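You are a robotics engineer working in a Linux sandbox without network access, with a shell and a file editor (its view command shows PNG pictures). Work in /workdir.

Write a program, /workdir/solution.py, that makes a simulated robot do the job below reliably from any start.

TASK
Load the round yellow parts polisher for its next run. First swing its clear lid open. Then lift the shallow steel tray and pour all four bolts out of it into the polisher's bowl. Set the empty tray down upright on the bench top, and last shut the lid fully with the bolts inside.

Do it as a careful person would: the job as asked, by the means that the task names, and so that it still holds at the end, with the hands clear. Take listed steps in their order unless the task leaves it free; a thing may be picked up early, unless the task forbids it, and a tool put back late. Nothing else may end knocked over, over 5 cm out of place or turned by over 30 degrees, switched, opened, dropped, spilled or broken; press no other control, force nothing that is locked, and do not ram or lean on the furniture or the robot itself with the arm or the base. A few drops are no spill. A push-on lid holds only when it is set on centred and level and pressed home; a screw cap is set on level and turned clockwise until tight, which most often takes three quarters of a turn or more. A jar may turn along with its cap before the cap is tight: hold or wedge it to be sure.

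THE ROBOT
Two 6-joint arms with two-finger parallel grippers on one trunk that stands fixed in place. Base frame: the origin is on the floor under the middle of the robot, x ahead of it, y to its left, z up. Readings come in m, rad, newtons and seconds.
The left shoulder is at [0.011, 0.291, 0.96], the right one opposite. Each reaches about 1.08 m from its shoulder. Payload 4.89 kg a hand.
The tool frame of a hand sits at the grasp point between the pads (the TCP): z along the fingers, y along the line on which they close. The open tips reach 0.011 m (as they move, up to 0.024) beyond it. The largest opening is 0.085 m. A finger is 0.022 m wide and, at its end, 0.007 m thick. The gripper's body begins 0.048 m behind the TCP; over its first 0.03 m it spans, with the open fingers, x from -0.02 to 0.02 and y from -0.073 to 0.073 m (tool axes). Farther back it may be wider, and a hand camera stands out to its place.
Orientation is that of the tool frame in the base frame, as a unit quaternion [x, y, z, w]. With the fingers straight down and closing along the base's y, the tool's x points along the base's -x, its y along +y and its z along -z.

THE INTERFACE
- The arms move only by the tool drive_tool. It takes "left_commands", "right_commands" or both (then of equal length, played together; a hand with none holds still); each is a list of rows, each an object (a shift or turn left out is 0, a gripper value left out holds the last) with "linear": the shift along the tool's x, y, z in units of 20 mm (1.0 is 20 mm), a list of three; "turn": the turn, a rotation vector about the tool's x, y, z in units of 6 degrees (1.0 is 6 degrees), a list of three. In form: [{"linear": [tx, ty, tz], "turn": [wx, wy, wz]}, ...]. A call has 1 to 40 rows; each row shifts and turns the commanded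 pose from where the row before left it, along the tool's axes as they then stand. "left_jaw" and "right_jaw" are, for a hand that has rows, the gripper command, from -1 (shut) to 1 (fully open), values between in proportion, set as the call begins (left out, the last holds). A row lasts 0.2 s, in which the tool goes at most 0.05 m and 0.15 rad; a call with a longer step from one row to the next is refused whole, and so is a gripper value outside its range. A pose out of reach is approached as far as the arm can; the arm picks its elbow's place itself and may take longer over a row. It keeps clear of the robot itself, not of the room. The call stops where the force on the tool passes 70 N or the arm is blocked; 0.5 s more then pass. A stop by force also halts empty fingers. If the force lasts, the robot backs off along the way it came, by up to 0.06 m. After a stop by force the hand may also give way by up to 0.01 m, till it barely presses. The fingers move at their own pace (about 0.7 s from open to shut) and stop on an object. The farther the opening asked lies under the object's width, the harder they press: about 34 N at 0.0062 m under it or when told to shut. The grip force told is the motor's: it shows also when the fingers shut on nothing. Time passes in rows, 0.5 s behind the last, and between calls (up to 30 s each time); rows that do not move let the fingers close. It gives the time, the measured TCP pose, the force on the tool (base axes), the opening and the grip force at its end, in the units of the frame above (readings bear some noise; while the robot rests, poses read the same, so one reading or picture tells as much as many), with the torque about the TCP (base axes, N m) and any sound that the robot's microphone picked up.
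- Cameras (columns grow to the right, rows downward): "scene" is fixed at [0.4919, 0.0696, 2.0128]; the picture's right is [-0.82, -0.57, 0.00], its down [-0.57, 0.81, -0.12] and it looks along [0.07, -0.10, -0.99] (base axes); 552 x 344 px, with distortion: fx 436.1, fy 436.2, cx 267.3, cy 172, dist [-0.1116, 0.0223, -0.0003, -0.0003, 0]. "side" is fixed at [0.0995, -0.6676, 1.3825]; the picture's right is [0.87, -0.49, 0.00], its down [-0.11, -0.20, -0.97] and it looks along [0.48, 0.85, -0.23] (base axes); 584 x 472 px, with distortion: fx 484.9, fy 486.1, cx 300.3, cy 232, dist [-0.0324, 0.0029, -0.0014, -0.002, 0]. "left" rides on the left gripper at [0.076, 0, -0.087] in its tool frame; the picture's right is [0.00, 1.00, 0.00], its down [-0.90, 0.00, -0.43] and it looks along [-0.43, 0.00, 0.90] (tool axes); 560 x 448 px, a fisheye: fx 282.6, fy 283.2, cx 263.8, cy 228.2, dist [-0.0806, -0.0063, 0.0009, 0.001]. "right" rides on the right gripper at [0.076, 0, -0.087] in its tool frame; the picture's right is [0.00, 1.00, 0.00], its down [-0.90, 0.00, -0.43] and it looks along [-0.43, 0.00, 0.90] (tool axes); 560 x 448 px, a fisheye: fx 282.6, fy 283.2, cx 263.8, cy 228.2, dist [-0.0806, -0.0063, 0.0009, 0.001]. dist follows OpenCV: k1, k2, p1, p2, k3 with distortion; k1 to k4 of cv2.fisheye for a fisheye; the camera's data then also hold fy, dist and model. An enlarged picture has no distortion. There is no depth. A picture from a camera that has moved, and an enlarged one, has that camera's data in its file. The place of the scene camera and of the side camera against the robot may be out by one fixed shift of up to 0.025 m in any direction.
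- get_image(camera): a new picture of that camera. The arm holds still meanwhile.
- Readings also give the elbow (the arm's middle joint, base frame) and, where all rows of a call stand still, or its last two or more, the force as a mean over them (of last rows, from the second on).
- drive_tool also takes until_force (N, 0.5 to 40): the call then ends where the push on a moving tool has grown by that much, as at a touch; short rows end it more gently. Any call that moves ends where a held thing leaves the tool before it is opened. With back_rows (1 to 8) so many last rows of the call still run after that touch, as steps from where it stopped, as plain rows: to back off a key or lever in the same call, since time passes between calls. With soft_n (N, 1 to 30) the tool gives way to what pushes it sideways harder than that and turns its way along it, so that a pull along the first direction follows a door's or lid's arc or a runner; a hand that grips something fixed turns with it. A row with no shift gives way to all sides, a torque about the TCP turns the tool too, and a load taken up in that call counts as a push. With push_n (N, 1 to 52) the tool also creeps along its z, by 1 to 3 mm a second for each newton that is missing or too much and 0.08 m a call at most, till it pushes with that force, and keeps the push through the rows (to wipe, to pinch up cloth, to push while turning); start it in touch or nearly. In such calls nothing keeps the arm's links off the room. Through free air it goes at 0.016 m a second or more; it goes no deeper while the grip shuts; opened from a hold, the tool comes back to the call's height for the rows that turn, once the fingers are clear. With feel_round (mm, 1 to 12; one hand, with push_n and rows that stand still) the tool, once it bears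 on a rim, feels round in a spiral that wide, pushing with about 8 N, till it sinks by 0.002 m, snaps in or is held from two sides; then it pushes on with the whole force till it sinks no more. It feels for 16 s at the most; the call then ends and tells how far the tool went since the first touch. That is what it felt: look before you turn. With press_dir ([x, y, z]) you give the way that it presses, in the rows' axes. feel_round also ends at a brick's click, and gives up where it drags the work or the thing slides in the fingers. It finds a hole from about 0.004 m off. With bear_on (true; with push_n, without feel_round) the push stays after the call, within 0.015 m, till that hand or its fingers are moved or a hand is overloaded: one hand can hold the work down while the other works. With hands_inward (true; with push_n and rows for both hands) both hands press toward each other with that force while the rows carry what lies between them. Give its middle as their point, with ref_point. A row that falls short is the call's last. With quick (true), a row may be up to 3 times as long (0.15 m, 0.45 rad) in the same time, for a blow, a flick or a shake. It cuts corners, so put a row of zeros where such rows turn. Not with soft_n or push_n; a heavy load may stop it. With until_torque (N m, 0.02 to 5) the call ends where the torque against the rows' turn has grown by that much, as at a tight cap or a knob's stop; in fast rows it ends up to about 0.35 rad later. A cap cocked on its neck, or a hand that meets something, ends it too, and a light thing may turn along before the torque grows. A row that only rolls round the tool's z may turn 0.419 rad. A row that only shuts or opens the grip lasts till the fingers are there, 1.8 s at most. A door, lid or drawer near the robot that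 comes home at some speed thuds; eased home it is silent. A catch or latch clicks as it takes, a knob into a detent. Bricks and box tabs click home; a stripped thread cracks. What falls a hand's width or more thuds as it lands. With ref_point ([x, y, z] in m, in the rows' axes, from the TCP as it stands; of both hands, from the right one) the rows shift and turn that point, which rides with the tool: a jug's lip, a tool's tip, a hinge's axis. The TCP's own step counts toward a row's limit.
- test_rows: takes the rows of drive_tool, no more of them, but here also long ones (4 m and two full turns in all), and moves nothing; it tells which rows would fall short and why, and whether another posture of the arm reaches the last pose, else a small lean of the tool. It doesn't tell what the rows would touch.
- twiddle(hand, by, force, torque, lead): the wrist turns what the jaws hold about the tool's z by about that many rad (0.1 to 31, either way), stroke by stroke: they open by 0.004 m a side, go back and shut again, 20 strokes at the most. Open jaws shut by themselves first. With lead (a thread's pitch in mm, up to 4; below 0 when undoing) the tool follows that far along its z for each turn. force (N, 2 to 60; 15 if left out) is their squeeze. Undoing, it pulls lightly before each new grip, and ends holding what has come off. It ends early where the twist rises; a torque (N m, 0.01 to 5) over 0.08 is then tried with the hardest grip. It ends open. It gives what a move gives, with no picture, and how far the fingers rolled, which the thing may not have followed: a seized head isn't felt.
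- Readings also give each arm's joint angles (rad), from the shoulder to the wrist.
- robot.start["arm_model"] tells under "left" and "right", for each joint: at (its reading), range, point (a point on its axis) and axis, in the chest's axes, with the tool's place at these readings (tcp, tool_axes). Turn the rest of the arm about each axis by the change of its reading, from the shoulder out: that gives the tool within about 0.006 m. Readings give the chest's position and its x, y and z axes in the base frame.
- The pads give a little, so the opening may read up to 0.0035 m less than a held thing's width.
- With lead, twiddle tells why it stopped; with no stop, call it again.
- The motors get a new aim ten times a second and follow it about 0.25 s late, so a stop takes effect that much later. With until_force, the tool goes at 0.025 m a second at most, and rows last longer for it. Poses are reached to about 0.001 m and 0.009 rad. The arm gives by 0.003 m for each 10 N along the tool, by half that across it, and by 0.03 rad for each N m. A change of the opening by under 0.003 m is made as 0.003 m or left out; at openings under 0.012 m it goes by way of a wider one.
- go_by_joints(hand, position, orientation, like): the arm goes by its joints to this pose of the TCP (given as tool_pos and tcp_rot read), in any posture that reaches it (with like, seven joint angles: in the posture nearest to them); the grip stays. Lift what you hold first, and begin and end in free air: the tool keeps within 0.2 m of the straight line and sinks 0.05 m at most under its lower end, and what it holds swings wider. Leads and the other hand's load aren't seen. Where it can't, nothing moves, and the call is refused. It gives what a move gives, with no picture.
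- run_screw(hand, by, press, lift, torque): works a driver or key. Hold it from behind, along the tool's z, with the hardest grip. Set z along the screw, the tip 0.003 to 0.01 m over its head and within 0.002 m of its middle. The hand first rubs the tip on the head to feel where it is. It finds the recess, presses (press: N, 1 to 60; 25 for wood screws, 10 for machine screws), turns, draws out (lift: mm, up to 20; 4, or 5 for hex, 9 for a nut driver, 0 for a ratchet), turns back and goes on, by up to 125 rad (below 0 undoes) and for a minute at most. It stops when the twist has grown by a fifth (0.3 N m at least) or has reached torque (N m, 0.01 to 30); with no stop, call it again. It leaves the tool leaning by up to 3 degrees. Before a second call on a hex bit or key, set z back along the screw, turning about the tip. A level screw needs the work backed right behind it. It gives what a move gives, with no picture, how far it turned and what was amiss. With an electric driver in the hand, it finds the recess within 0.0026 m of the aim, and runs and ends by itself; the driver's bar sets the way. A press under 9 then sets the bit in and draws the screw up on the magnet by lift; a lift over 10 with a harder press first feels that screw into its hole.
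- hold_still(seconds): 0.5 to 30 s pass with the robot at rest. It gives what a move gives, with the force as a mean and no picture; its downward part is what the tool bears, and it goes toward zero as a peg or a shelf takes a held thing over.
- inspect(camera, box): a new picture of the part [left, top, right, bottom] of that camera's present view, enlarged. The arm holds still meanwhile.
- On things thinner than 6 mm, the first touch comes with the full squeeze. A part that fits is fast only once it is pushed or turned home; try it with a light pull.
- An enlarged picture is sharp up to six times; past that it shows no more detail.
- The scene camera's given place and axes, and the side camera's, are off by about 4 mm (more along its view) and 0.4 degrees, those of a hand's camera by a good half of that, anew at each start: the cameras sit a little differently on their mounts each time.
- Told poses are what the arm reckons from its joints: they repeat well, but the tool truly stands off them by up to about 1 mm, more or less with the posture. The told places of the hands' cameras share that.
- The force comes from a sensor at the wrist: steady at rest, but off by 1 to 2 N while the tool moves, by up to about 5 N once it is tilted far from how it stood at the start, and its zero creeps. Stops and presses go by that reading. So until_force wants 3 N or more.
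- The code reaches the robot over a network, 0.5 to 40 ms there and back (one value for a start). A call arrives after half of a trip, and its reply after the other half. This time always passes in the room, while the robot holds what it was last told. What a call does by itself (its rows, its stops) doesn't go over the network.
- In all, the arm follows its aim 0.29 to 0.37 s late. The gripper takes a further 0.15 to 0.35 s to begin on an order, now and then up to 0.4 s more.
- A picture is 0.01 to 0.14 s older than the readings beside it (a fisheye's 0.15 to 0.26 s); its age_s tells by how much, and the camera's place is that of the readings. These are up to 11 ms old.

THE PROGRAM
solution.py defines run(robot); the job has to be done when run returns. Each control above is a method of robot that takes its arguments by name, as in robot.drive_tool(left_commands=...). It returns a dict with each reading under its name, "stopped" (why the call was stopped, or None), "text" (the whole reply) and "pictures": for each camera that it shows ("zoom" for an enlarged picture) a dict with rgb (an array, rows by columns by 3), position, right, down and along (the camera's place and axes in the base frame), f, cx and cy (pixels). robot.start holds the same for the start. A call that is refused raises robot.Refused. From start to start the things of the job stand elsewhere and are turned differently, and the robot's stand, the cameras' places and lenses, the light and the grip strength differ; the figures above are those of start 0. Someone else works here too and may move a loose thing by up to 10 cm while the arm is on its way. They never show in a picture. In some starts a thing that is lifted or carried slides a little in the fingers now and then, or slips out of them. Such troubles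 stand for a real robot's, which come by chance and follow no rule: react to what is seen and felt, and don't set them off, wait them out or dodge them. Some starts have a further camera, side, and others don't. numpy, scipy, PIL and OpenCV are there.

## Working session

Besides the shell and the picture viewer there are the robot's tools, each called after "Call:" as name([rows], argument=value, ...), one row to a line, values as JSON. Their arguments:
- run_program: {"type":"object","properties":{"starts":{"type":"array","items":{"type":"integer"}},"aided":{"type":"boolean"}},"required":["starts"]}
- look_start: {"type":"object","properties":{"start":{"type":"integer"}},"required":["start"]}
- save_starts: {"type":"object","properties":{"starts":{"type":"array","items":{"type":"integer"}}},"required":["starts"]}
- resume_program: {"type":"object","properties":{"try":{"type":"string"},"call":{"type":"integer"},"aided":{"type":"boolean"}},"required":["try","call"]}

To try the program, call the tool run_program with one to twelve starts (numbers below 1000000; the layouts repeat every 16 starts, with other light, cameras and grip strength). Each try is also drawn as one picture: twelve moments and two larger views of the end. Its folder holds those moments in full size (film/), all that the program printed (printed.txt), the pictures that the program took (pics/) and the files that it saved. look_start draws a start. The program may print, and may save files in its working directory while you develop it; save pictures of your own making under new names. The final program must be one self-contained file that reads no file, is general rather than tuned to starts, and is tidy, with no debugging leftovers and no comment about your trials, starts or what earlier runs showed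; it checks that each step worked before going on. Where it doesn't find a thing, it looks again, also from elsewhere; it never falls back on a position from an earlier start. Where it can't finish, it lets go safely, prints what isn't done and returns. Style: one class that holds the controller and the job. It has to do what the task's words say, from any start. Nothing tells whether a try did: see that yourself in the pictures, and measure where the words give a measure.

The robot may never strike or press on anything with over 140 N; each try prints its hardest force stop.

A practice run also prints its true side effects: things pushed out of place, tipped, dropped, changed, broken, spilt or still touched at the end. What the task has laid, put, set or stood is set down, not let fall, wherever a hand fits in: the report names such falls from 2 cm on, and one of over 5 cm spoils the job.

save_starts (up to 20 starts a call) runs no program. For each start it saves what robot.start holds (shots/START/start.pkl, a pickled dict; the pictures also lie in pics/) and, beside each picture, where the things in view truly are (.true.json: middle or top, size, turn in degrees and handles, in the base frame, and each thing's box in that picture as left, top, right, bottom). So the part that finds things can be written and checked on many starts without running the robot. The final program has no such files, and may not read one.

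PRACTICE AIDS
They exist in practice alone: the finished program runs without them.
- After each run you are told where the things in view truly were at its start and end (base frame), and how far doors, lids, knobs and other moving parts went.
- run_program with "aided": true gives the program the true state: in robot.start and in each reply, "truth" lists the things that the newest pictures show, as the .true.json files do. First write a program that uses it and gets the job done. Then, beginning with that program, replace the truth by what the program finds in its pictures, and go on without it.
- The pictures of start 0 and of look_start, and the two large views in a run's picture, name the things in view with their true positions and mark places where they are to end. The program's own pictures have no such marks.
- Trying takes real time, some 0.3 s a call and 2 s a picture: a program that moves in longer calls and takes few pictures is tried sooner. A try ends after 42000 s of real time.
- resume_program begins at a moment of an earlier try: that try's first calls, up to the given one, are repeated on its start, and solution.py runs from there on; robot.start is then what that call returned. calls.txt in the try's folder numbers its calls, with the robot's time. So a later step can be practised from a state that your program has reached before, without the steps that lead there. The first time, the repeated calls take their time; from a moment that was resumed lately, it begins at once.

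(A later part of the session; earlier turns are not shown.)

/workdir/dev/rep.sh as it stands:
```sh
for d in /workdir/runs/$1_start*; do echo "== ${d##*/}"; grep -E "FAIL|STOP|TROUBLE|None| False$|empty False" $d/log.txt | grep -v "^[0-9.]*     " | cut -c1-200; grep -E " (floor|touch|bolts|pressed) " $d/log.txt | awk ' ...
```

View /workdir/pics/m.png

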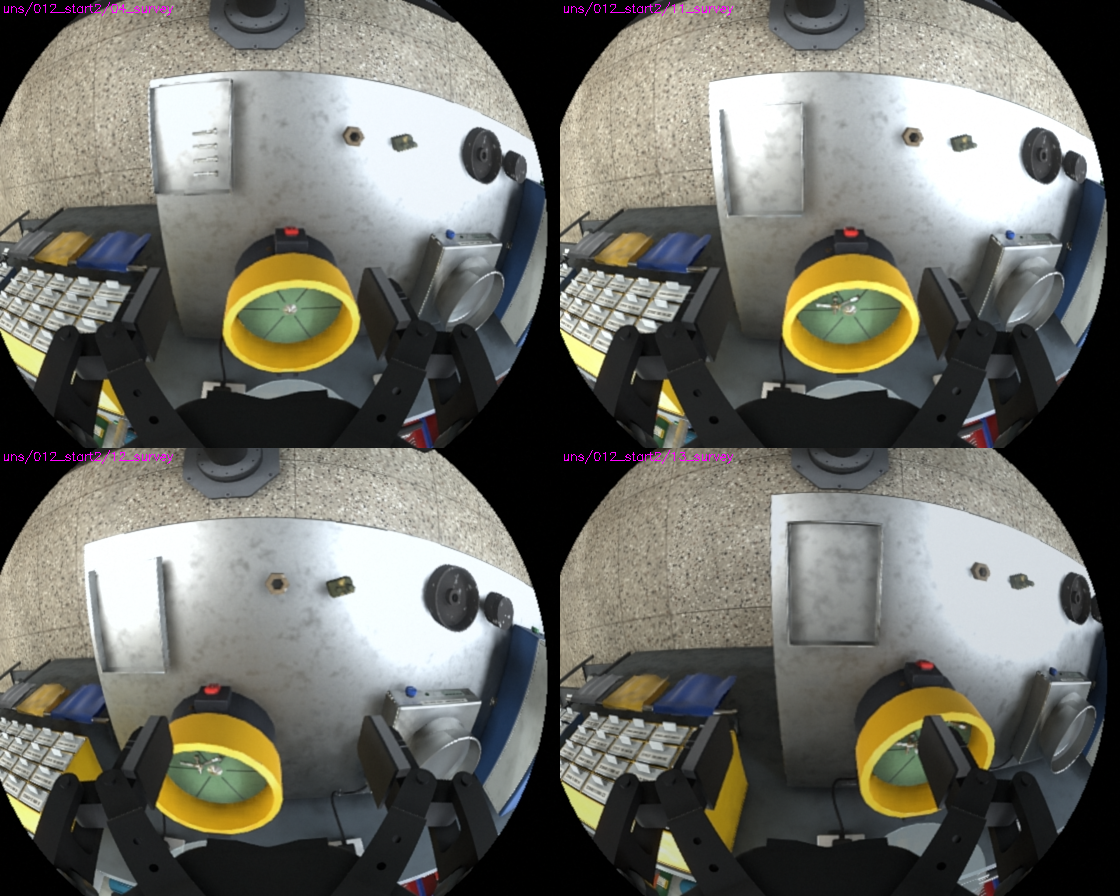

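Call:
run_program(starts=[16,23,24,25,26,27,28,29,30,31])

```text
start 16: the program ran to its end; ended at 200 s after 69 calls; force stops 0; side effects: none; picture: runs/013_start16/film.png
truly, at the start (base frame, m): polisher lid middle [0.711, 0.03, 1.049], turned to -0.0 degrees (shut 0.0, open 95.0); steel parts tray middle [0.474, -0.035, 0.912], turned 117.0 degrees; polisher bowl top [0.72, 0.03, 0.984], turned -90.0 degrees; cover bolt middle [0.521, -0.078, 0.907], turned -153.0 degrees; cover bolt middle [0.511, -0.059, 0.907], turned -147.0 degrees; cover bolt middle [0.501, -0.039, 0.907], turned -153.0 degrees; cover bolt middle [0.491, -0.02, 0.907], turned -147.0 degrees; wash bench top top [0.625, 0.45, 0.9], turned -90.0 degrees
truly, at the end (base frame, m): polisher lid middle [0.711, 0.03, 1.049], turned to -0.0 degrees (shut 0.0, open 95.0); steel parts tray middle [0.497, -0.028, 0.912], turned 117.0 degrees; polisher bowl top [0.72, 0.03, 0.984], turned -90.0 degrees; cover bolt middle [0.711, 0.006, 0.988], turned 5.0 degrees; cover bolt middle [0.762, 0.004, 0.988], turned 125.0 degrees; cover bolt middle [0.724, -0.023, 0.988], turned -65.0 degrees; cover bolt middle [0.696, 0.084, 0.988], turned 115.0 degrees; wash bench top top [0.625, 0.45, 0.9], turned -90.0 degrees
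truly, parts that move: polisher lid turns from 0 (shut) to 95 (open) degrees: -0 at the start, -0 to 93.7 on the way, -0 at the end; polisher switch turns from -12 (shut) to 12 (open) degrees: -12 at the start, -12 to -12 on the way, -12 at the end; polisher disc turns from 0 (shut) to 360 (open) degrees: -0 at the start, -0 to -0 on the way, -0 at the end; ultrasonic start key slides from 0 (shut) to 4 (open) mm: -0 at the start, -0 to -0 on the way, -0 at the end; eight millimetre o-rings drawer slides from 0 (shut) to 115 (open) mm: 0 at the start, 0 to 0 on the way, 0 at the end; eighteen millimetre o-rings drawer slides from 0 (shut) to 115 (open) mm: -0 at the start, -0 to -0 on the way, -0 at the end
Done.

start 23: the program ran to its end; ended at 282 s after 115 calls; force stops 0; side effects: none; picture: runs/013_start23/film.png
truly, at the start (base frame, m): polisher lid middle [0.811, 0.08, 1.049], turned to -0.0 degrees (shut 0.0, open 95.0); steel parts tray middle [0.59, -0.067, 0.912], turned -94.0 degrees; polisher bowl top [0.82, 0.08, 0.984], turned -90.0 degrees; cover bolt middle [0.572, -0.006, 0.907], turned -4.0 degrees; cover bolt middle [0.571, -0.028, 0.907], turned 2.0 degrees; cover bolt middle [0.569, -0.05, 0.907], turned -4.0 degrees; cover bolt middle [0.568, -0.072, 0.907], turned 2.0 degrees; wash bench top top [0.725, 0.5, 0.9], turned -90.0 degrees
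truly, at the end (base frame, m): polisher lid middle [0.811, 0.08, 1.049], turned to -0.0 degrees (shut 0.0, open 95.0); steel parts tray middle [0.593, -0.075, 0.912], turned -94.0 degrees; polisher bowl top [0.82, 0.08, 0.984], turned -90.0 degrees; cover bolt middle [0.778, 0.08, 0.988], turned 99.0 degrees; cover bolt middle [0.823, 0.064, 0.987], turned -169.0 degrees; cover bolt middle [0.814, 0.014, 0.988], turned -108.0 degrees; cover bolt middle [0.766, 0.026, 0.987], turned -91.0 degrees; wash bench top top [0.725, 0.5, 0.9], turned -90.0 degrees
truly, parts that move: polisher lid turns from 0 (shut) to 95 (open) degrees: -0 at the start, -0 to 95 on the way, -0 at the end; polisher switch turns from -12 (shut) to 12 (open) degrees: -12 at the start, -12 to -12 on the way, -12 at the end; polisher disc turns from 0 (shut) to 360 (open) degrees: -0 at the start, -0 to -0 on the way, 0 at the end; ultrasonic start key slides from 0 (shut) to 4 (open) mm: -0 at the start, -0 to -0 on the way, -0 at the end; eight millimetre o-rings drawer slides from 0 (shut) to 115 (open) mm: 0 at the start, 0 to 0 on the way, 0 at the end; eighteen millimetre o-rings drawer slides from 0 (shut) to 115 (open) mm: -0 at the start, -0 to -0 on the way, -0 at the end; twenty millimetre oil seals drawer slides from 0 (shut) to 115 (open) mm: 0 at the start, 0 to 0 on the way, 0 at the end; ten millimetre sump rings drawer slides from 0 (shut) to 115 (open) mm: 0 at the start, 0 to 0 on the way, 0 at the end
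Done.

start 24: the program ran to its end; ended at 197 s after 69 calls; force stops 0; side effects: none; picture: runs/013_start24/film.png
truly, at the start (base frame, m): polisher lid middle [0.711, 0.03, 1.049], turned to -0.0 degrees (shut 0.0, open 95.0); steel parts tray middle [0.449, -0.037, 0.912], turned 129.0 degrees; polisher bowl top [0.72, 0.03, 0.984], turned -90.0 degrees; cover bolt middle [0.504, -0.07, 0.907], turned -141.0 degrees; cover bolt middle [0.49, -0.053, 0.907], turned -135.0 degrees; cover bolt middle [0.476, -0.036, 0.907], turned -141.0 degrees; cover bolt middle [0.462, -0.018, 0.907], turned -135.0 degrees; wash bench top top [0.625, 0.45, 0.9], turned -90.0 degrees
truly, at the end (base frame, m): polisher lid middle [0.711, 0.03, 1.049], turned to -0.0 degrees (shut 0.0, open 95.0); steel parts tray middle [0.487, -0.032, 0.912], turned 130.0 degrees; polisher bowl top [0.72, 0.03, 0.984], turned -90.0 degrees; cover bolt middle [0.702, 0.032, 0.988], turned -122.0 degrees; cover bolt middle [0.681, 0.046, 0.988], turned -31.0 degrees; cover bolt middle [0.729, 0.009, 0.987], turned 11.0 degrees; cover bolt middle [0.683, 0.061, 0.987], turned 163.0 degrees; wash bench top top [0.625, 0.45, 0.9], turned -90.0 degrees
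truly, parts that move: polisher lid turns from 0 (shut) to 95 (open) degrees: -0 at the start, -0 to 95 on the way, -0 at the end; polisher switch turns from -12 (shut) to 12 (open) degrees: -12 at the start, -12 to -12 on the way, -12 at the end; polisher disc turns from 0 (shut) to 360 (open) degrees: -0 at the start, -0 to -0 on the way, -0 at the end; ultrasonic start key slides from 0 (shut) to 4 (open) mm: -0 at the start, -0 to -0 on the way, -0 at the end; eight millimetre o-rings drawer slides from 0 (shut) to 115 (open) mm: 0 at the start, 0 to 0 on the way, 0 at the end; eighteen millimetre o-rings drawer slides from 0 (shut) to 115 (open) mm: -0 at the start, -0 to -0 on the way, -0 at the end
Done.

start 25: the program ran to its end; ended at 197 s after 69 calls; force stops 0; side effects: none; picture: runs/013_start25/film.png
truly, at the start (base frame, m): polisher lid middle [0.761, 0.03, 1.049], turned to -0.0 degrees (shut 0.0, open 95.0); steel parts tray middle [0.495, -0.114, 0.912], turned 83.0 degrees; cover bolt middle [0.51, -0.176, 0.907], turned 173.0 degrees; cover bolt middle [0.512, -0.154, 0.907], turned 179.0 degrees; cover bolt middle [0.515, -0.132, 0.907], turned 173.0 degrees; cover bolt middle [0.518, -0.11, 0.907], turned 179.0 degrees; wash bench top top [0.675, 0.45, 0.9], turned -90.0 degrees
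truly, at the end (base frame, m): polisher lid middle [0.761, 0.03, 1.049], turned to -0.0 degrees (shut 0.0, open 95.0); steel parts tray middle [0.529, -0.102, 0.912], turned 84.0 degrees; polisher bowl top [0.77, 0.03, 0.984], turned -90.0 degrees; cover bolt middle [0.813, 0.028, 0.988], turned -90.0 degrees; cover bolt middle [0.746, 0.012, 0.988], turned -82.0 degrees; cover bolt middle [0.728, 0.001, 0.989], turned -32.0 degrees; cover bolt middle [0.825, 0.015, 0.988], turned 107.0 degrees; wash bench top top [0.675, 0.45, 0.9], turned -90.0 degrees
truly, parts that move: polisher lid turns from 0 (shut) to 95 (open) degrees: -0 at the start, -0 to 93.8 on the way, -0 at the end; polisher switch turns from -12 (shut) to 12 (open) degrees: -12 at the start, -12 to -12 on the way, -12 at the end; polisher disc turns from 0 (shut) to 360 (open) degrees: -0 at the start, -0 to -0 on the way, 0 at the end; ultrasonic start key slides from 0 (shut) to 4 (open) mm: -0 at the start, -0 to -0 on the way, -0 at the end; eight millimetre o-rings drawer slides from 0 (shut) to 115 (open) mm: 0 at the start, 0 to 0 on the way, 0 at the end; eighteen millimetre o-rings drawer slides from 0 (shut) to 115 (open) mm: -0 at the start, -0 to -0 on the way, -0 at the end; twenty millimetre oil seals drawer slides from 0 (shut) to 115 (open) mm: 0 at the start, 0 to 0 on the way, 0 at the end; ten millimetre sump rings drawer slides from 0 (shut) to 115 (open) mm: 0 at the start, 0 to 0 on the way, 0 at the end
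Done.

start 26: the program ran to its end; ended at 199 s after 69 calls; force stops 0; side effects: none; picture: runs/013_start26/film.png
truly, at the start (base frame, m): polisher lid middle [0.811, 0.03, 1.049], turned to -0.0 degrees (shut 0.0, open 95.0); steel parts tray middle [0.536, -0.091, 0.912], turned 151.0 degrees; polisher bowl top [0.82, 0.03, 0.984], turned -90.0 degrees; cover bolt middle [0.599, -0.101, 0.907], turned -119.0 degrees; cover bolt middle [0.58, -0.09, 0.907], turned -113.0 degrees; cover bolt middle [0.561, -0.08, 0.907], turned -119.0 degrees; cover bolt middle [0.541, -0.069, 0.907], turned -113.0 degrees; wash bench top top [0.725, 0.45, 0.9], turned -90.0 degrees
truly, at the end (base frame, m): polisher lid middle [0.811, 0.03, 1.049], turned to -0.0 degrees (shut 0.0, open 95.0); steel parts tray middle [0.575, -0.075, 0.912], turned 151.0 degrees; polisher bowl top [0.82, 0.03, 0.984], turned -90.0 degrees; cover bolt middle [0.824, -0.012, 0.989], turned -180.0 degrees; cover bolt middle [0.793, -0.002, 0.988], turned -138.0 degrees; cover bolt middle [0.857, -0.009, 0.989], turned -135.0 degrees; cover bolt middle [0.779, 0.055, 0.989], turned -172.0 degrees; wash bench top top [0.725, 0.45, 0.9], turned -90.0 degrees
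truly, parts that move: polisher lid turns from 0 (shut) to 95 (open) degrees: -0 at the start, -0 to 93.7 on the way, -0 at the end; polisher switch turns from -12 (shut) to 12 (open) degrees: -12 at the start, -12 to -12 on the way, -12 at the end; polisher disc turns from 0 (shut) to 360 (open) degrees: -0 at the start, -0 to -0 on the way, 0 at the end; ultrasonic start key slides from 0 (shut) to 4 (open) mm: -0 at the start, -0 to -0 on the way, -0 at the end; eight millimetre o-rings drawer slides from 0 (shut) to 115 (open) mm: 0 at the start, 0 to 0 on the way, 0 at the end; eighteen millimetre o-rings drawer slides from 0 (shut) to 115 (open) mm: -0 at the start, -0 to -0 on the way, -0 at the end
Done.

start 27: the program ran to its end; ended at 194 s after 69 calls; force stops 0; side effects: none; picture: runs/013_start27/film.png
truly, at the start (base frame, m): polisher lid middle [0.761, 0.08, 1.049], turned to -0.0 degrees (shut 0.0, open 95.0); steel parts tray middle [0.536, 0.098, 0.912], turned 175.0 degrees; polisher bowl top [0.77, 0.08, 0.984], turned -90.0 degrees; cover bolt middle [0.598, 0.114, 0.907], turned -95.0 degrees; cover bolt middle [0.576, 0.116, 0.907], turned -89.0 degrees; cover bolt middle [0.554, 0.118, 0.907], turned -95.0 degrees; cover bolt middle [0.532, 0.12, 0.907], turned -89.0 degrees; wash bench top top [0.675, 0.5, 0.9], turned -90.0 degrees
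truly, at the end (base frame, m): polisher lid middle [0.761, 0.08, 1.049], turned to -0.0 degrees (shut 0.0, open 95.0); steel parts tray middle [0.539, 0.102, 0.912], turned 175.0 degrees; polisher bowl top [0.77, 0.08, 0.984], turned -90.0 degrees; cover bolt middle [0.734, 0.082, 0.988], turned 129.0 degrees; cover bolt middle [0.81, 0.137, 0.988], turned 169.0 degrees; cover bolt middle [0.78, 0.09, 0.988], turned 130.0 degrees; cover bolt middle [0.767, 0.025, 0.989], turned 114.0 degrees; wash bench top top [0.675, 0.5, 0.9], turned -90.0 degrees
truly, parts that move: polisher lid turns from 0 (shut) to 95 (open) degrees: -0 at the start, -0 to 93.5 on the way, -0 at the end; polisher switch turns from -12 (shut) to 12 (open) degrees: -12 at the start, -12 to -12 on the way, -12 at the end; polisher disc turns from 0 (shut) to 360 (open) degrees: -0 at the start, -0 to -0 on the way, 0 at the end; ultrasonic start key slides from 0 (shut) to 4 (open) mm: -0 at the start, -0 to -0 on the way, -0 at the end; eight millimetre o-rings drawer slides from 0 (shut) to 115 (open) mm: 0 at the start, 0 to 0 on the way, 0 at the end; eighteen millimetre o-rings drawer slides from 0 (shut) to 115 (open) mm: -0 at the start, -0 to -0 on the way, -0 at the end; twenty millimetre oil seals drawer slides from 0 (shut) to 115 (open) mm: 0 at the start, 0 to 0 on the way, 0 at the end
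Done.

start 28: the program ran to its end; ended at 199 s after 73 calls; force stops 0; side effects: none; picture: runs/013_start28/film.png
truly, at the start (base frame, m): polisher lid middle [0.761, 0.08, 1.049], turned to -0.0 degrees (shut 0.0, open 95.0); steel parts tray middle [0.506, -0.094, 0.912], turned 9.0 degrees; polisher bowl top [0.77, 0.08, 0.984], turned -90.0 degrees; cover bolt middle [0.45, -0.126, 0.907], turned 99.0 degrees; cover bolt middle [0.472, -0.122, 0.907], turned 105.0 degrees; cover bolt middle [0.494, -0.118, 0.907], turned 99.0 degrees; cover bolt middle [0.516, -0.115, 0.907], turned 105.0 degrees; wash bench top top [0.675, 0.5, 0.9], turned -90.0 degrees
truly, at the end (base frame, m): polisher lid middle [0.761, 0.08, 1.049], turned to -0.0 degrees (shut 0.0, open 95.0); steel parts tray middle [0.539, -0.072, 0.912], turned 9.0 degrees; cover bolt middle [0.763, 0.095, 0.987], turned -136.0 degrees; cover bolt middle [0.771, 0.12, 0.989], turned 15.0 degrees; cover bolt middle [0.73, 0.063, 0.988], turned -55.0 degrees; cover bolt middle [0.804, 0.1, 0.988], turned 169.0 degrees; wash bench top top [0.675, 0.5, 0.9], turned -90.0 degrees
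truly, parts that move: polisher lid turns from 0 (shut) to 95 (open) degrees: -0 at the start, -0 to 94.2 on the way, -0 at the end; polisher switch turns from -12 (shut) to 12 (open) degrees: -12 at the start, -12 to -12 on the way, -12 at the end; polisher disc turns from 0 (shut) to 360 (open) degrees: -0 at the start, -0 to -0 on the way, -0 at the end; ultrasonic start key slides from 0 (shut) to 4 (open) mm: -0 at the start, -0 to -0 on the way, -0 at the end; eight millimetre o-rings drawer slides from 0 (shut) to 115 (open) mm: 0 at the start, 0 to 0 on the way, 0 at the end; eighteen millimetre o-rings drawer slides from 0 (shut) to 115 (open) mm: -0 at the start, -0 to -0 on the way, -0 at the end; twenty millimetre oil seals drawer slides from 0 (shut) to 115 (open) mm: 0 at the start, 0 to 0 on the way, 0 at the end; ten millimetre sump rings drawer slides from 0 (shut) to 115 (open) mm: 0 at the start, 0 to 0 on the way, 0 at the end
Done.

start 29: the program ran to its end; ended at 191 s after 67 calls; force stops 0; side effects: none; picture: runs/013_start29/film.png
truly, at the start (base frame, m): polisher lid middle [0.761, 0.03, 1.049], turned to -0.0 degrees (shut 0.0, open 95.0); steel parts tray middle [0.518, -0.108, 0.912], turned 23.0 degrees; polisher bowl top [0.77, 0.03, 0.984], turned -90.0 degrees; cover bolt middle [0.472, -0.152, 0.907], turned 113.0 degrees; cover bolt middle [0.492, -0.143, 0.907], turned 119.0 degrees; cover bolt middle [0.512, -0.135, 0.907], turned 113.0 degrees; cover bolt middle [0.532, -0.126, 0.907], turned 119.0 degrees; wash bench top top [0.675, 0.45, 0.9], turned -90.0 degrees
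truly, at the end (base frame, m): polisher lid middle [0.761, 0.03, 1.049], turned to -0.0 degrees (shut 0.0, open 95.0); steel parts tray middle [0.555, -0.088, 0.912], turned 23.0 degrees; cover bolt middle [0.736, -0.029, 0.987], turned -84.0 degrees; cover bolt middle [0.768, 0.006, 0.988], turned 141.0 degrees; cover bolt middle [0.776, 0.078, 0.988], turned -172.0 degrees; cover bolt middle [0.769, -0.007, 0.991], turned 37.0 degrees; wash bench top top [0.675, 0.45, 0.9], turned -90.0 degrees
truly, parts that move: polisher lid turns from 0 (shut) to 95 (open) degrees: -0 at the start, -0 to 94.3 on the way, -0 at the end; polisher switch turns from -12 (shut) to 12 (open) degrees: -12 at the start, -12 to -12 on the way, -12 at the end; polisher disc turns from 0 (shut) to 360 (open) degrees: -0 at the start, -0 to -0 on the way, -0 at the end; ultrasonic start key slides from 0 (shut) to 4 (open) mm: -0 at the start, -0 to -0 on the way, -0 at the end; eight millimetre o-rings drawer slides from 0 (shut) to 115 (open) mm: 0 at the start, 0 to 0 on the way, 0 at the end; eighteen millimetre o-rings drawer slides from 0 (shut) to 115 (open) mm: -0 at the start, -0 to -0 on the way, -0 at the end; twenty millimetre oil seals drawer slides from 0 (shut) to 115 (open) mm: 0 at the start, 0 to 0 on the way, 0 at the end; ten millimetre sump rings drawer slides from 0 (shut) to 115 (open) mm: 0 at the start, 0 to 0 on the way, 0 at the end
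Done.

start 30: the program ran to its end; ended at 247 s after 90 calls; force stops 0; side effects: none; picture: runs/013_start30/film.png
truly, at the start (base frame, m): polisher lid middle [0.711, 0.08, 1.049], turned to -0.0 degrees (shut 0.0, open 95.0); steel parts tray middle [0.489, -0.024, 0.912], turned -159.0 degrees; polisher bowl top [0.72, 0.08, 0.984], turned -90.0 degrees; cover bolt middle [0.537, 0.018, 0.907], turned -69.0 degrees; cover bolt middle [0.517, 0.01, 0.907], turned -63.0 degrees; cover bolt middle [0.496, 0.002, 0.907], turned -69.0 degrees; cover bolt middle [0.475, -0.006, 0.907], turned -63.0 degrees; wash bench top top [0.625, 0.5, 0.9], turned -90.0 degrees
truly, at the end (base frame, m): polisher lid middle [0.711, 0.08, 1.049], turned to -0.0 degrees (shut 0.0, open 95.0); steel parts tray middle [0.498, -0.018, 0.912], turned -159.0 degrees; polisher bowl top [0.72, 0.08, 0.984], turned -90.0 degrees; cover bolt middle [0.694, 0.036, 0.988], turned -161.0 degrees; cover bolt middle [0.723, 0.008, 0.988], turned -100.0 degrees; cover bolt middle [0.685, 0.069, 0.987], turned -61.0 degrees; cover bolt middle [0.741, 0.012, 0.988], turned -103.0 degrees; wash bench top top [0.625, 0.5, 0.9], turned -90.0 degrees
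truly, parts that move: polisher lid turns from 0 (shut) to 95 (open) degrees: -0 at the start, -0 to 94.6 on the way, -0 at the end; polisher switch turns from -12 (shut) to 12 (open) degrees: -12 at the start, -12 to -12 on the way, -12 at the end; polisher disc turns from 0 (shut) to 360 (open) degrees: -0 at the start, -0 to -0 on the way, 0 at the end; ultrasonic start key slides from 0 (shut) to 4 (open) mm: -0 at the start, -0 to -0 on the way, -0 at the end; eight millimetre o-rings drawer slides from 0 (shut) to 115 (open) mm: 0 at the start, 0 to 0 on the way, 0 at the end; eighteen millimetre o-rings drawer slides from 0 (shut) to 115 (open) mm: -0 at the start, -0 to -0 on the way, -0 at the end; twenty millimetre oil seals drawer slides from 0 (shut) to 115 (open) mm: 0 at the start, 0 to 0 on the way, 0 at the end; ten millimetre sump rings drawer slides from 0 (shut) to 115 (open) mm: 0 at the start, 0 to 0 on the way, 0 at the end
Done.

start 31: the program ran to its end; ended at 200 s after 69 calls; force stops 0; side effects: none; picture: runs/013_start31/film.png
truly, at the start (base frame, m): polisher lid middle [0.711, 0.08, 1.049], turned to -0.0 degrees (shut 0.0, open 95.0); steel parts tray middle [0.46, -0.033, 0.912], turned 152.0 degrees; polisher bowl top [0.72, 0.08, 0.984], turned -90.0 degrees; cover bolt middle [0.523, -0.042, 0.907], turned -118.0 degrees; cover bolt middle [0.504, -0.031, 0.907], turned -112.0 degrees; cover bolt middle [0.484, -0.021, 0.907], turned -118.0 degrees; cover bolt middle [0.465, -0.011, 0.907], turned -112.0 degrees; wash bench top top [0.625, 0.5, 0.9], turned -90.0 degrees
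truly, at the end (base frame, m): polisher lid middle [0.711, 0.08, 1.049], turned to -0.0 degrees (shut 0.0, open 95.0); steel parts tray middle [0.486, -0.022, 0.912], turned 152.0 degrees; polisher bowl top [0.72, 0.08, 0.984], turned -90.0 degrees; cover bolt middle [0.711, 0.091, 0.987], turned -162.0 degrees; cover bolt middle [0.794, 0.12, 0.989], turned -41.0 degrees; cover bolt middle [0.702, 0.112, 0.988], turned 119.0 degrees; cover bolt middle [0.68, 0.043, 0.988], turned -153.0 degrees; wash bench top top [0.625, 0.5, 0.9], turned -90.0 degrees
truly, parts that move: polisher lid turns from 0 (shut) to 95 (open) degrees: -0 at the start, -0 to 94.4 on the way, -0 at the end; polisher switch turns from -12 (shut) to 12 (open) degrees: -12 at the start, -12 to -12 on the way, -12 at the end; polisher disc turns from 0 (shut) to 360 (open) degrees: -0 at the start, -0 to -0 on the way, -0 at the end; ultrasonic start key slides from 0 (shut) to 4 (open) mm: -0 at the start, -0 to -0 on the way, -0 at the end; eight millimetre o-rings drawer slides from 0 (shut) to 115 (open) mm: 0 at the start, 0 to 0 on the way, 0 at the end; eighteen millimetre o-rings drawer slides from 0 (shut) to 115 (open) mm: -0 at the start, -0 to -0 on the way, -0 at the end
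Done.
```

```bash
cd /workdir; sh dev/rep.sh 013; for s in 23 30; do echo "#### $s"; grep -vE "^[0-9.]+     (left|right)" runs/013_start$s/log.txt | sed -n '3,40p' | cut -c1-170; done
```

```text
== 013_start16
 floor [ 0.4 0.8 -1.7]; touch [0.3 0.5 0.7]; bolts 4 [0.9, 0.9, 0.9, 0.8, 0.0]; pressed [ 0.0 -0.0 -0.0];
== 013_start23
83.1 CARRY STOPPED stopped in row 13 (left hand): the held thing left the tool; the commanded pose is now the measured one [ 0.6536 -0.0688  1.029 ]
83.1 NO POUR FAIL
125.8 CARRY STOPPED stopped in row 8 (left hand): the held thing left the tool; the commanded pose is now the measured one [ 0.6165 -0.1558  0.99  ]
125.8 NO POUR FAIL
 floor [-0.8 -0.3 1.7]; floor [-0.1 -0.3 -0.0]; floor [-0.1 -0.0 0.9]; touch [0.4 0.7 8.1]; bolts 4 [0.9, 0.9, 0.9, 0.7, 0.0]; pressed [0.0 0. 0.0];
== 013_start24
 floor [ 0.7 -0.3 4.1 ]; touch [-0.6 -0.0 2.4]; bolts 4 [0.9, 0.9, 0.9, 0.9, 0.0]; pressed [ 0.0 -0.0 0.0];
== 013_start25
 floor [-0.6 -0.0 -1.8]; touch [0.3 0.0 0.1]; bolts 4 [1.0, 0.9, 0.9, 0.8, 0.0]; pressed [-0.0 -0.0 -0.0];
== 013_start26
 floor [ 1.3 0.2 -3.0]; touch [-0.1 0.1 0.4]; bolts 4 [0.9, 0.9, 0.9, 0.9, 0.0]; pressed [ 0.0 0.0 -0.0];
== 013_start27
 floor [ 0.5 -0.1 -1.1]; touch [0.0 1.9 1.9]; bolts 4 [0.9, 0.8, 0.8, 0.7, 0.0]; pressed [-0.0 0.0 -0.0];
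== 013_start28
134.2 survey None [(0.58, False), (0.58, False), (0.57, False)] [-0.0024  0.     -0.0055]
138.0 survey None [(0.69, False), (0.68, False), (0.68, False)] [-0.0008 -0.0005 -0.0057]
 floor [ 0.5 0.2 -1.0]; touch [ 1.0 -0.4 2.0]; bolts 4 [0.9, 0.9, 0.9, 0.8, 0.0]; pressed [ 0.0 0.0 -0.0];
== 013_start29
 floor [0.2 0.0 0.3 ]; touch [ 0.2 -1.4 7.6]; bolts 4 [1.0, 0.8, 0.8, 0.7, 0.1]; pressed [-0.0 0.0 -0.0];
== 013_start30
81.2 PINCH FAILED stopped in row 1 (left hand): the force on the tool changed by as much as was asked; the commanded pose now lies on the row's line, as far along as the tool got 0.003
 floor [ 0.9 -0.7 -0.8]; floor [ 0.0 0.4 -0.3]; touch [0.6 0.3 1.2]; bolts 4 [0.9, 0.8, 0.8, 0.8, 0.0]; pressed [ 0.0 -0.0 -0.0];
== 013_start31
 floor [-0.4 -0.8 -0.2]; touch [ 0.9 -0.1 1.5]; bolts 4 [0.9, 0.8, 0.8, 0.5, 0.0]; pressed [-0.0 -0.0 -0.0];
#### 23
55.4 survey (array([ 0.5858, -0.0669,  0.9222]), 87.64304845424519) [(0.68, True), (0.67, True), (0.69, True)] [-0.0095 -0.001  -0.013 ]
55.4 plan {'hand': 'left', 'quarter': 2, 'side': -1, 'half': (0.0885, 0.0635), 'skew': 45.0, 'ways': (75.0, 150.0), 'score': 1.262098503105895, 'room': 0.5620985031058952
63.1 sight (array([ 0.0054, -0.0062, -0.0032]), -0.3984212284275161) [(0.75, True), (0.6, False), (0.61, False), (0.46, False)]
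66.8 sight (array([-0.0004, -0.0014, -0.0031]), -0.6620070649486243) [(0.77, True), (0.46, False), (0.6, True), (0.6, True)]
72.2 floor [-0.8428 -0.3641  1.7683] True
78.7 weight 3.96
79.7 lifted in hand [  0.5624   1.0997 -11.5242] [ 1.2181 -0.9995  0.1433] 0.8 True
79.7    sunk 0.0 loaded True 535
79.7 way home True
83.1 CARRY STOPPED stopped in row 13 (left hand): the held thing left the tool; the commanded pose is now the measured one [ 0.6536 -0.0688  1.029 ]
83.1 NO POUR FAIL
83.1 place [0. 0. 0.]
94.3 survey (array([ 0.6173, -0.0688,  0.9241]), 89.02291028571949) [(0.67, True), (0.66, True), (0.68, True)] [-0.0091 -0.0014 -0.013 ]
94.3 plan {'hand': 'left', 'quarter': 3, 'side': 1, 'half': (0.0635, 0.0885), 'skew': 60.0, 'ways': (60.0, 150.0), 'score': 0.7058029304843527, 'room': 0.6558029304843527
106.7 sight (array([ 0.0106,  0.0019, -0.0045]), -0.06891818544602417) [(0.73, True), (0.5, False), (0.51, False), (0.6, False)]
110.2 sight (array([ 0.    ,  0.    , -0.0049]), 0.07575081992439371) [(0.73, True), (0.58, False), (0.57, False), (0.47, False)]
116.0 floor [-0.1059 -0.351  -0.0635] True
122.5 weight 3.8
123.5 lifted in hand [  1.5577   0.6798 -10.9161] [0.0748 0.5646 0.1247] 0.79 True
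123.5    sunk 0.0 loaded True 231
123.5 way home True
125.8 CARRY STOPPED stopped in row 8 (left hand): the held thing left the tool; the commanded pose is now the measured one [ 0.6165 -0.1558  0.99  ]
125.8 NO POUR FAIL
125.8 place [0. 0. 0.]
141.8 survey (array([ 0.6177, -0.0699,  0.923 ]), 88.58162438212567) [(0.68, True), (0.67, True), (0.69, True)] [-0.0095 -0.001  -0.0131]
141.8 plan {'hand': 'left', 'quarter': 3, 'side': 1, 'half': (0.0635, 0.0885), 'skew': 60.0, 'ways': (60.0, 150.0), 'score': 0.7058029304843527, 'room': 0.655802930484352
154.2 sight (array([ 0.0103,  0.0027, -0.0033]), 0.6526659150877288) [(0.73, True), (0.5, False), (0.51, False), (0.48, False)]
157.7 sight (array([ 0.0005, -0.0004, -0.0037]), -0.2416369675271007) [(0.78, True), (0.59, False), (0.57, False), (0.48, False)]
163.3 floor [-0.1693 -0.0248  0.9694] True
169.8 weight 3.4
170.8 lifted in hand [  1.9792   0.9901 -10.9905] [ 0.7105 -0.8461  0.0715] 0.8 True
170.8    sunk 0.0 loaded True 297
170.8 way home True
180.9 over in hand [  2.4658   0.6406 -12.9504] [0.591  0.7387 0.0805] 0.76 True
180.9    sunk 2.0 loaded True 274
197.0 poured in hand [ 4.843   1.2123 -3.5148] [ 0.385  -2.4323  0.245 ] 0.79 True
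197.0    sunk -5.5 loaded False 44
205.9 place [0. 0. 0.]
#### 30
54.3 survey (array([ 0.4896, -0.0232,  0.9242]), 21.011182115126278) [(0.72, True), (0.74, True), (0.72, True)] [-0.001  -0.0016 -0.0068]
54.3 plan {'hand': 'left', 'quarter': 0, 'side': 1, 'half': (0.0885, 0.0635), 'skew': 60.0, 'ways': (60.0, 150.0), 'score': 1.5499999999999998, 'room': 1.0}
64.2 sight (array([ 0.0009, -0.0003, -0.0018]), 0.19545910947949058) [(0.83, True), (0.48, False), (0.48, False), (0.5, False)]
67.9 sight (array([-0.0002,  0.0013, -0.0036]), -0.10399719404431998) [(0.82, True), (0.59, False), (0.57, False), (0.5, False)]
73.6 floor [ 0.9894 -0.7083 -0.8711] True
80.3 weight -1.3900000000000001
81.2 PINCH FAILED stopped in row 1 (left hand): the force on the tool changed by as much as was asked; the commanded pose now lies on the row's line, as far along as the 
95.2 survey (array([ 0.4898, -0.0234,  0.924 ]), 21.00474518478924) [(0.74, True), (0.73, True), (0.73, True)] [-0.0007 -0.0018 -0.0067]
95.2 plan {'hand': 'right', 'quarter': 0, 'side': -1, 'half': (0.0885, 0.0635), 'skew': 45.0, 'ways': (45.0, 120.0), 'score': 1.1459796424529702, 'room': 0.44597964245297
108.7 sight (array([-0.0001, -0.0006,  0.0014]), 0.179379038579218) [(0.77, True), (0.65, False), (0.6, False), (0.62, False)]
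112.4 sight (array([0.0001, 0.001 , 0.0006]), -0.47537671879273574) [(0.78, True), (0.57, False), (0.53, False), (0.45, False)]
118.2 floor [ 0.0167  0.4289 -0.3181] True
124.9 weight 3.4899999999999998
125.9 lifted in hand [-1.5265  0.993  -1.4593] [ 0.2243 -0.9971 -0.268 ] 0.74 True
125.9    sunk 0.0 loaded True 2003
125.9 way home True
136.0 over in hand [-0.1846 -0.0521 -0.8623] [-0.0484  0.2378  0.0972] 0.84 True
136.0    sunk -0.6 loaded True 2078
152.1 poured in hand [-3.8013  2.9476 -1.4306] [ 0.6839 -0.0381  0.6027] 0.76 True
152.1    sunk -0.6 loaded False 1
160.9 place [0.0091 0.0041 0.    ]
163.5 touch [0.6817 0.3527 1.2217] True
164.5 down in hand [-0.4645 -0.6696 -4.0067] [-0.2278 -1.1969 -0.0019] 0.76 True
164.5    sunk 1.9 loaded False 21
164.5 flat True [ 1.6916  0.7302 -1.319 ]
182.3 survey (array([ 0.4958, -0.0197,  0.925 ]), 21.197282754798746) [(0.74, True), (0.74, True), (0.73, True)] [-0.0038 -0.0049 -0.0019]
197.3 bolts 4 [0.98, 0.87, 0.85, 0.83, 0.02]
203.6 polisher [0.7261 0.0818 1.0454] 0.11335659004423515 (0.98, 0.11796297931906463) moved 0.0003784727565580062 lid 92.0
232.8 pressed [ 0.0016 -0.0005 -0.0004]
237.9 polisher [0.7247 0.0815 1.0467] 0.20081887003961882 (0.83, 0.11819166972471118) moved 0.0019509044546312847 lid -0.5
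```

```bash
cd /workdir; grep -E " (touch|flat|down|sunk|poured|over|lifted) " runs/013_start23/log.txt | tail -5| cut -c1-170;  grep -E " (touch|flat|down|sunk|poured|over|lifted) " runs/013_start29/log.txt | cut -c1-170; awk '$1>67 && $1<84' runs/013_start30/log.txt | cut -c1-250; grep -h " flat " runs/01[23]*/log.txt | awk '{print $NF}' | tr '\n' ' '; grep -h " weight " runs/01[23]*/log.txt | awk '{printf "%.1f ", $NF}'
```

```text
197.0    sunk -5.5 loaded False 44
208.0 touch [0.4412 0.7945 8.1647] True
209.0 down in hand [  9.5826   0.3532 -15.7037] [0.5483 0.0367 0.0977] 0.77 True
209.0    sunk -0.8 loaded False 14
209.0 flat True [8.0399 0.3011 3.4698]
82.0 lifted in hand [-0.5264  2.0451 -4.2579] [0.2022 0.6109 0.2715] 0.77 True
82.0    sunk 0.0 loaded True 232
92.2 over in hand [ 0.5739  1.535  -1.6526] [-0.0954 -0.0246  0.2693] 0.82 True
92.2    sunk -2.6 loaded True 273
108.4 poured in hand [ 2.4448  1.0767 -5.4418] [ 0.3982 -3.0235  0.0222] 0.8 True
108.4    sunk -1.4 loaded False 10
119.2 touch [ 0.2151 -1.4609  7.6861] True
120.3 down in hand [  1.2716   1.8113 -10.0708] [0.3842 0.9585 0.0097] 0.77 True
120.3    sunk 4.4 loaded False 1
120.3 flat True [ 1.9211 -0.7265  1.8919]
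67.9 sight (array([-0.0002,  0.0013, -0.0036]), -0.10399719404431998) [(0.82, True), (0.59, False), (0.57, False), (0.5, False)]
70.2     left [0.5052, -0.0858, 0.9487] F [1.3, 0.1, 2.0] M [-0.08, 0.32, 0.0] op 0.0226 
73.6     left [0.5052, -0.0857, 0.9278] F [1.3, 0.5, 2.2] M [-0.07, 0.25, -0.02] op 0.0226 ["stopped in row 14 (left hand): the force on the tool changed by as much as was asked; the commanded pose now lies on the row's line, as far along as the tool
73.6 floor [ 0.9894 -0.7083 -0.8711] True
74.5     left [0.5052, -0.0851, 0.9301] F [1.0, 0.3, 1.9] M [-0.09, 0.29, 0.0] op 0.0226 
78.0     left [0.5053, -0.0851, 0.9301] F [1.1, 0.5, 1.6] M [-0.01, 0.01, -0.03] op 0.003 
79.2     left [0.5045, -0.0857, 0.943] F [0.3, 1.0, 3.1] M [0.02, 0.35, 0.0] op 0.003 
80.3 weight -1.3900000000000001
81.2     left [0.5044, -0.0856, 0.943] F [1.3, 0.6, 2.4] M [-0.06, 0.14, -0.06] op 0.003 ["stopped in row 1 (left hand): the force on the tool changed by as much as was asked; the commanded pose now lies on the row's line, as far along as the tool go
81.2 PINCH FAILED stopped in row 1 (left hand): the force on the tool changed by as much as was asked; the commanded pose now lies on the row's line, as far along as the tool got 0.003
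83.5     left [0.5044, -0.0856, 0.943] F [1.0, 0.7, 1.2] M [-0.11, 0.22, -0.06] op 0.0218 
1.2469] 2.9372] 1.4254] 0.9289] 1.7369] 0.8709] 1.8927] 2.3393] ] 3.4698] 1.7813] 3.7193] 2.1522] 1.6895] 2.1384] 1.8919] ] 2.6947] 3.4 2.4 2.3 3.3 2.7 3.0 3.1 3.3 2.8 4.0 3.8 3.4 3.9 3.3 3.2 2.9 3.2 4.1 -1.4 3.5 3.3 
```

```bash
cd /workdir; awk '$1>112 && $1<127' runs/013_start30/log.txt | cut -c1-150; awk '$1>67 && $1<84' runs/013_start31/log.txt | cut -c1-150;  sed -n 20,40p runs/013_start30/calls.txt | cut -c1-200; ls runs/013_start30/film
```

```text
112.4 sight (array([0.0001, 0.001 , 0.0006]), -0.47537671879273574) [(0.78, True), (0.57, False), (0.53, False), (0.45, False)]
114.9     right [0.4576, 0.0334, 0.9484] F [-0.5, 0.7, -0.6] M [-0.07, -0.06, -0.08] op 0.0215 
118.2     right [0.4583, 0.0334, 0.9281] F [0.3, 0.2, 1.1] M [-0.05, 0.06, -0.02] op 0.0215 ["stopped in row 14 (right hand): the force on the tool ch
118.2 floor [ 0.0167  0.4289 -0.3181] True
119.1     right [0.4583, 0.0334, 0.9298] F [-0.2, 0.9, -0.1] M [-0.1, 0.02, -0.11] op 0.0215 
122.6     right [0.4583, 0.0335, 0.93] F [-0.5, 0.5, 0.1] M [-0.08, -0.09, -0.08] op 0.003 
123.9     right [0.4578, 0.0336, 0.9423] F [-0.1, 0.1, -3.9] M [0.16, 0.03, -0.05] op 0.0033 
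124.9 weight 3.4899999999999998
125.9 lifted in hand [-1.5265  0.993  -1.4593] [ 0.2243 -0.9971 -0.268 ] 0.74 True
125.9    sunk 0.0 loaded True 2003
125.9 way home True
69.7     right [0.4817, 0.0255, 0.9631] F [-1.0, -0.2, 2.1] M [0.1, 0.05, 0.07] op 0.0216 
70.7 sight (array([-0.0003, -0.0004, -0.0003]), 0.2358043081236389) [(0.84, True), (0.5, False), (0.5, False), (0.56, False)]
73.0     right [0.4813, 0.0245, 0.9484] F [-0.9, 0.0, 2.6] M [0.1, 0.08, 0.05] op 0.0216 
76.3     right [0.4814, 0.0247, 0.9281] F [-1.0, -0.1, 3.1] M [0.08, 0.07, 0.07] op 0.0216 ["stopped in row 14 (right hand): the force on the tool cha
76.3 floor [-0.402  -0.8206 -0.2312] True
77.2     right [0.4812, 0.0244, 0.9302] F [-0.7, -0.1, 2.4] M [0.1, 0.11, 0.05] op 0.0216 
80.7     right [0.4813, 0.0244, 0.9302] F [-0.4, -0.9, 3.1] M [0.1, -0.03, 0.04] op 0.0028 
82.0     right [0.4807, 0.0251, 0.9423] F [-0.4, -0.2, -1.0] M [0.23, 0.03, 0.03] op 0.0028 
83.0 weight 3.3499999999999996
20 66.9 s drive_tool
21 67.9 s hold_still
22 67.9 s get_image
23 70.2 s drive_tool
24 73.6 s drive_tool
25 74.5 s drive_tool
26 75.5 s hold_still
27 78.0 s drive_tool
28 79.2 s drive_tool
29 80.3 s hold_still
30 81.2 s drive_tool
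31 83.5 s drive_tool
32 85.0 s drive_tool
33 86.3 s drive_tool
34 94.2 s drive_tool
35 95.2 s hold_still
36 95.2 s get_image
37 100.8 s drive_tool
38 107.7 s drive_tool
39 108.7 s hold_still
40 108.8 s get_image
00_0s.png
01_24s.png
02_46s.png
03_70s.png
04_81s.png
05_101s.png
06_115s.png
07_144s.png
08_161s.png
09_196s.png
10_221s.png
11_247s.png
```

```bash
cd /workdir; python3 -c "
import cv2,numpy as np
a=cv2.imread('runs/013_start30/film/04_81s.png'); print(a.shape)
import glob
print(sorted(glob.glob('runs/013_start30/pics/*png')))
b=cv2.imread(sorted(glob.glob('runs/013_start30/pics/022*png'))[0])
H=max(a.shape[0],b.shape[0])
M=np.zeros((H,a.shape[1]+b.shape[1],3),np.uint8); M[:a.shape[0],:a.shape[1]]=a; M[:b.shape[0],a.shape[1]:]=b
cv2.imwrite('pics/m.png',M)
"
```

```text
(400, 640, 3)
['runs/013_start30/pics/000_left.png', 'runs/013_start30/pics/000_right.png', 'runs/013_start30/pics/000_scene.png', 'runs/013_start30/pics/000_side.png', 'runs/013_start30/pics/005_left.png', 'runs/013_start30/pics/009_left.png', 'runs/013_start30/pics/018_left.png', 'runs/013_start30/pics/022_left.png', 'runs/013_start30/pics/026_left.png', 'runs/013_start30/pics/029_left.png', 'runs/013_start30/pics/048_left.png', 'runs/013_start30/pics/054_right.png', 'runs/013_start30/pics/057_right.png', 'runs/013_start30/pics/068_right.png', 'runs/013_start30/pics/073_right.png', 'runs/013_start30/pics/079_right.png', 'runs/013_start30/pics/084_right.png', 'runs/013_start30/pics/093_right.png', 'runs/013_start30/pics/098_left.png', 'runs/013_start30/pics/101_left.png', 'runs/013_start30/pics/115_left.png']
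```

View /workdir/pics/m.png

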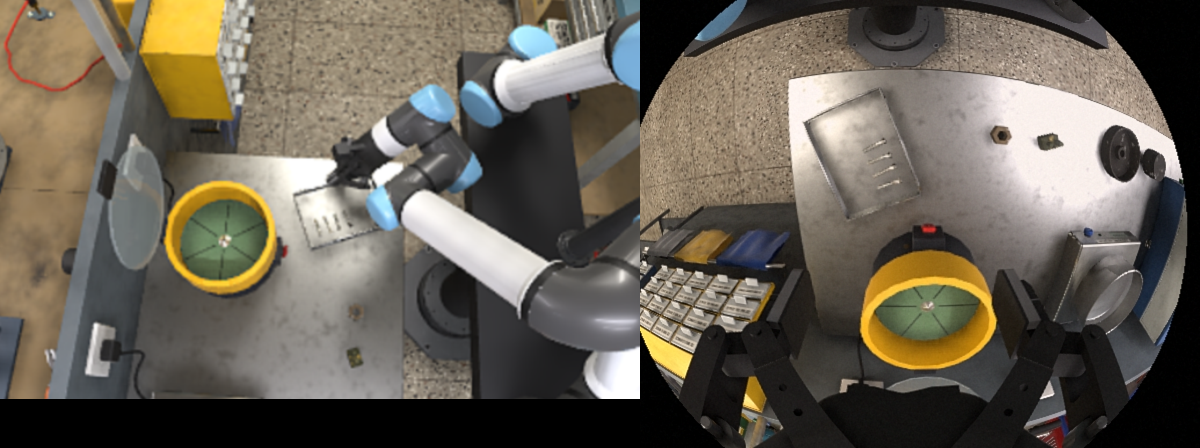

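```bash
cd /workdir; cat dev/rand_plan.py; cat dev/e11.py; sed -n 1,30p dev/plan.py
```

```text
import sys,pickle,time; sys.path[:0]=['/workdir','/workdir/dev']
from solution import *
np.set_printoptions(precision=3,suppress=True,linewidth=200)
class R: pass
r=R(); r.start=pickle.load(open(f'/workdir/shots/0/start.pkl','rb')); j=PolisherJob(r)
j.crowding=lambda *a:0
rng=np.random.default_rng(0); rooms=[]; short=0
while len(rooms)<int(sys.argv[1]):
    C=np.array([rng.choice([.72,.77,.82]),rng.choice([-.02,.03,.08]),1.047]); j.polisher=C,np.eye(3)
    T=np.array([C[0]+rng.uniform(-.31,-.05),C[1]+rng.uniform(-.19,.22),.925]); yaw=rng.uniform(0,180); F=j.turn(UP,yaw)
    o=T+j.tray_outline(TRAY_HALF)@F.T-C
    if np.hypot(o[:,0],o[:,1]).min()<0.12 or ((o[:,0]>-.12)&(o[:,1]>.23)).any(): continue
    try: p=j.plan_tray((T,F),[]); rooms.append(p['room']); short+=p['quarter']%2
    except RuntimeError as e: print(C,T-C,round(yaw)); rooms.append(-1)
print(np.percentile(rooms,[0,2,5,10,25,50]),short)
exec(open('/workdir/dev/tv.py').read())
from plan import truth
j=job()
for s in range(16):
    T=truth(s); j.polisher=np.array(T['polisher lid']['pivot'])-HINGE,np.eye(3); t=T['steel parts tray']
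    tray=np.r_[t['centre'][:2],.925],j.turn(UP,float(t['yaw'])); t0=time.time(); p=j.plan_tray(tray,[]); t1=time.time()
    j.home=tray; p['stand']=tray[0],tray[1]@j.turn(UP,90.*p['quarter']); pl=j.resting_places(p); w=j.way_home(p,pl[0])
    if w:
        tp=j.tool_path(p,w); rot=sum(np.linalg.norm(Rotation.from_matrix(a[1].T@b[1]).as_rotvec()) for a,b in zip(tp,tp[1:]))
    print(s,p['hand'],p['quarter'],p['side'],p['skew'],p['ways'],round(p['room'],2),len(pl),None if not w else (round(j.tilt(w[16])),round(np.degrees(rot)),round(w[-2][0][2],3)),round(t1-t0,1),round(time.time()-t1,2))
import sys; sys.path.insert(0,'/workdir/dev')
from base import *
import json,glob,itertools,time
RNG=np.array([[-2.96706, 2.96706], [-1.65806, 1.95477], [0.03491, 2.86234], [-1.15192, 4.76475], [-2.96706, 2.96706], [-3.05433, 3.05433]])
R0=np.array([[-1,0,0],[0,0,1],[0,1,0.]])
def ik(hand,P,R,s=1):
    m=np.array([1,1 if hand=='right' else -1,1.])
    P=P*m; R=R*m[:,None]*m
    base=np.array([0.06,-0.42,0.96])
    W=P-0.242*R[:,:,2]-base
    rho=np.maximum(np.hypot(W[:,0],W[:,1]),0.135)
    q1=np.arctan2(W[:,1],W[:,0])-np.arcsin(0.134/rho)
    Z=Rot.from_euler('z',q1).as_matrix()
    Q=Z.transpose(0,2,1)@R@R0.T
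    q5=s*np.arccos(np.clip(Q[:,1,1],-1,1)); phi=np.arctan2(-s*Q[:,0,1],-s*Q[:,2,1]); q6=np.arctan2(-s*Q[:,1,0],s*Q[:,1,2])
    r=np.sqrt(rho**2-0.134**2)-0.1*np.cos(phi); h=W[:,2]+0.1*np.sin(phi)
    q3=np.arccos(np.clip((r*r+h*h-0.425**2-0.392**2)/(2*0.425*0.392),-1,1))
    q2=np.arctan2(r,h)-np.arctan2(0.392*np.sin(q3),0.425+0.392*np.cos(q3))
    q4=(q2+q3-phi+1.335)%(2*np.pi)-1.335
    o=np.zeros_like(r)
    loc=lambda a,b,c:((Z@np.stack([a,b+o,c],1)[...,None])[...,0]+base)*m
    el=loc(0.425*np.sin(q2),0.007,0.425*np.cos(q2)); w1=loc(r,0.007,h); w2=loc(r,0.134,h); wc=(W+base)*m
    return np.stack([q1,q2,q3,q4,q5,q6],1),(el,w1,w2,wc)
def env(X,C):
    d=X-C; x,y,z=d[...,0],d[...,1],d[...,2]; r=np.hypot(x,y)
    def solid(*g):
        g=np.stack(g); return np.linalg.norm(np.maximum(g,0),axis=0)+np.minimum(g.max(0),0)
    return np.min([solid(r-0.105,z),solid(r-0.13,z+0.09),solid(0.105-x,abs(y)-0.11,z-0.245),solid(0.15-x,z-0.16),
                   solid(-0.13-x,0.2-y,z-0.03),solid(-0.04-x,y+0.26,z-0.16),z+0.147],axis=0)
HAND=np.array([[0,.04,-.06,.025],[0,-.04,-.06,.025],[0,0,-.11,.045],[0,0,-.17,.045],[.08,0,-.097,.03]])
```

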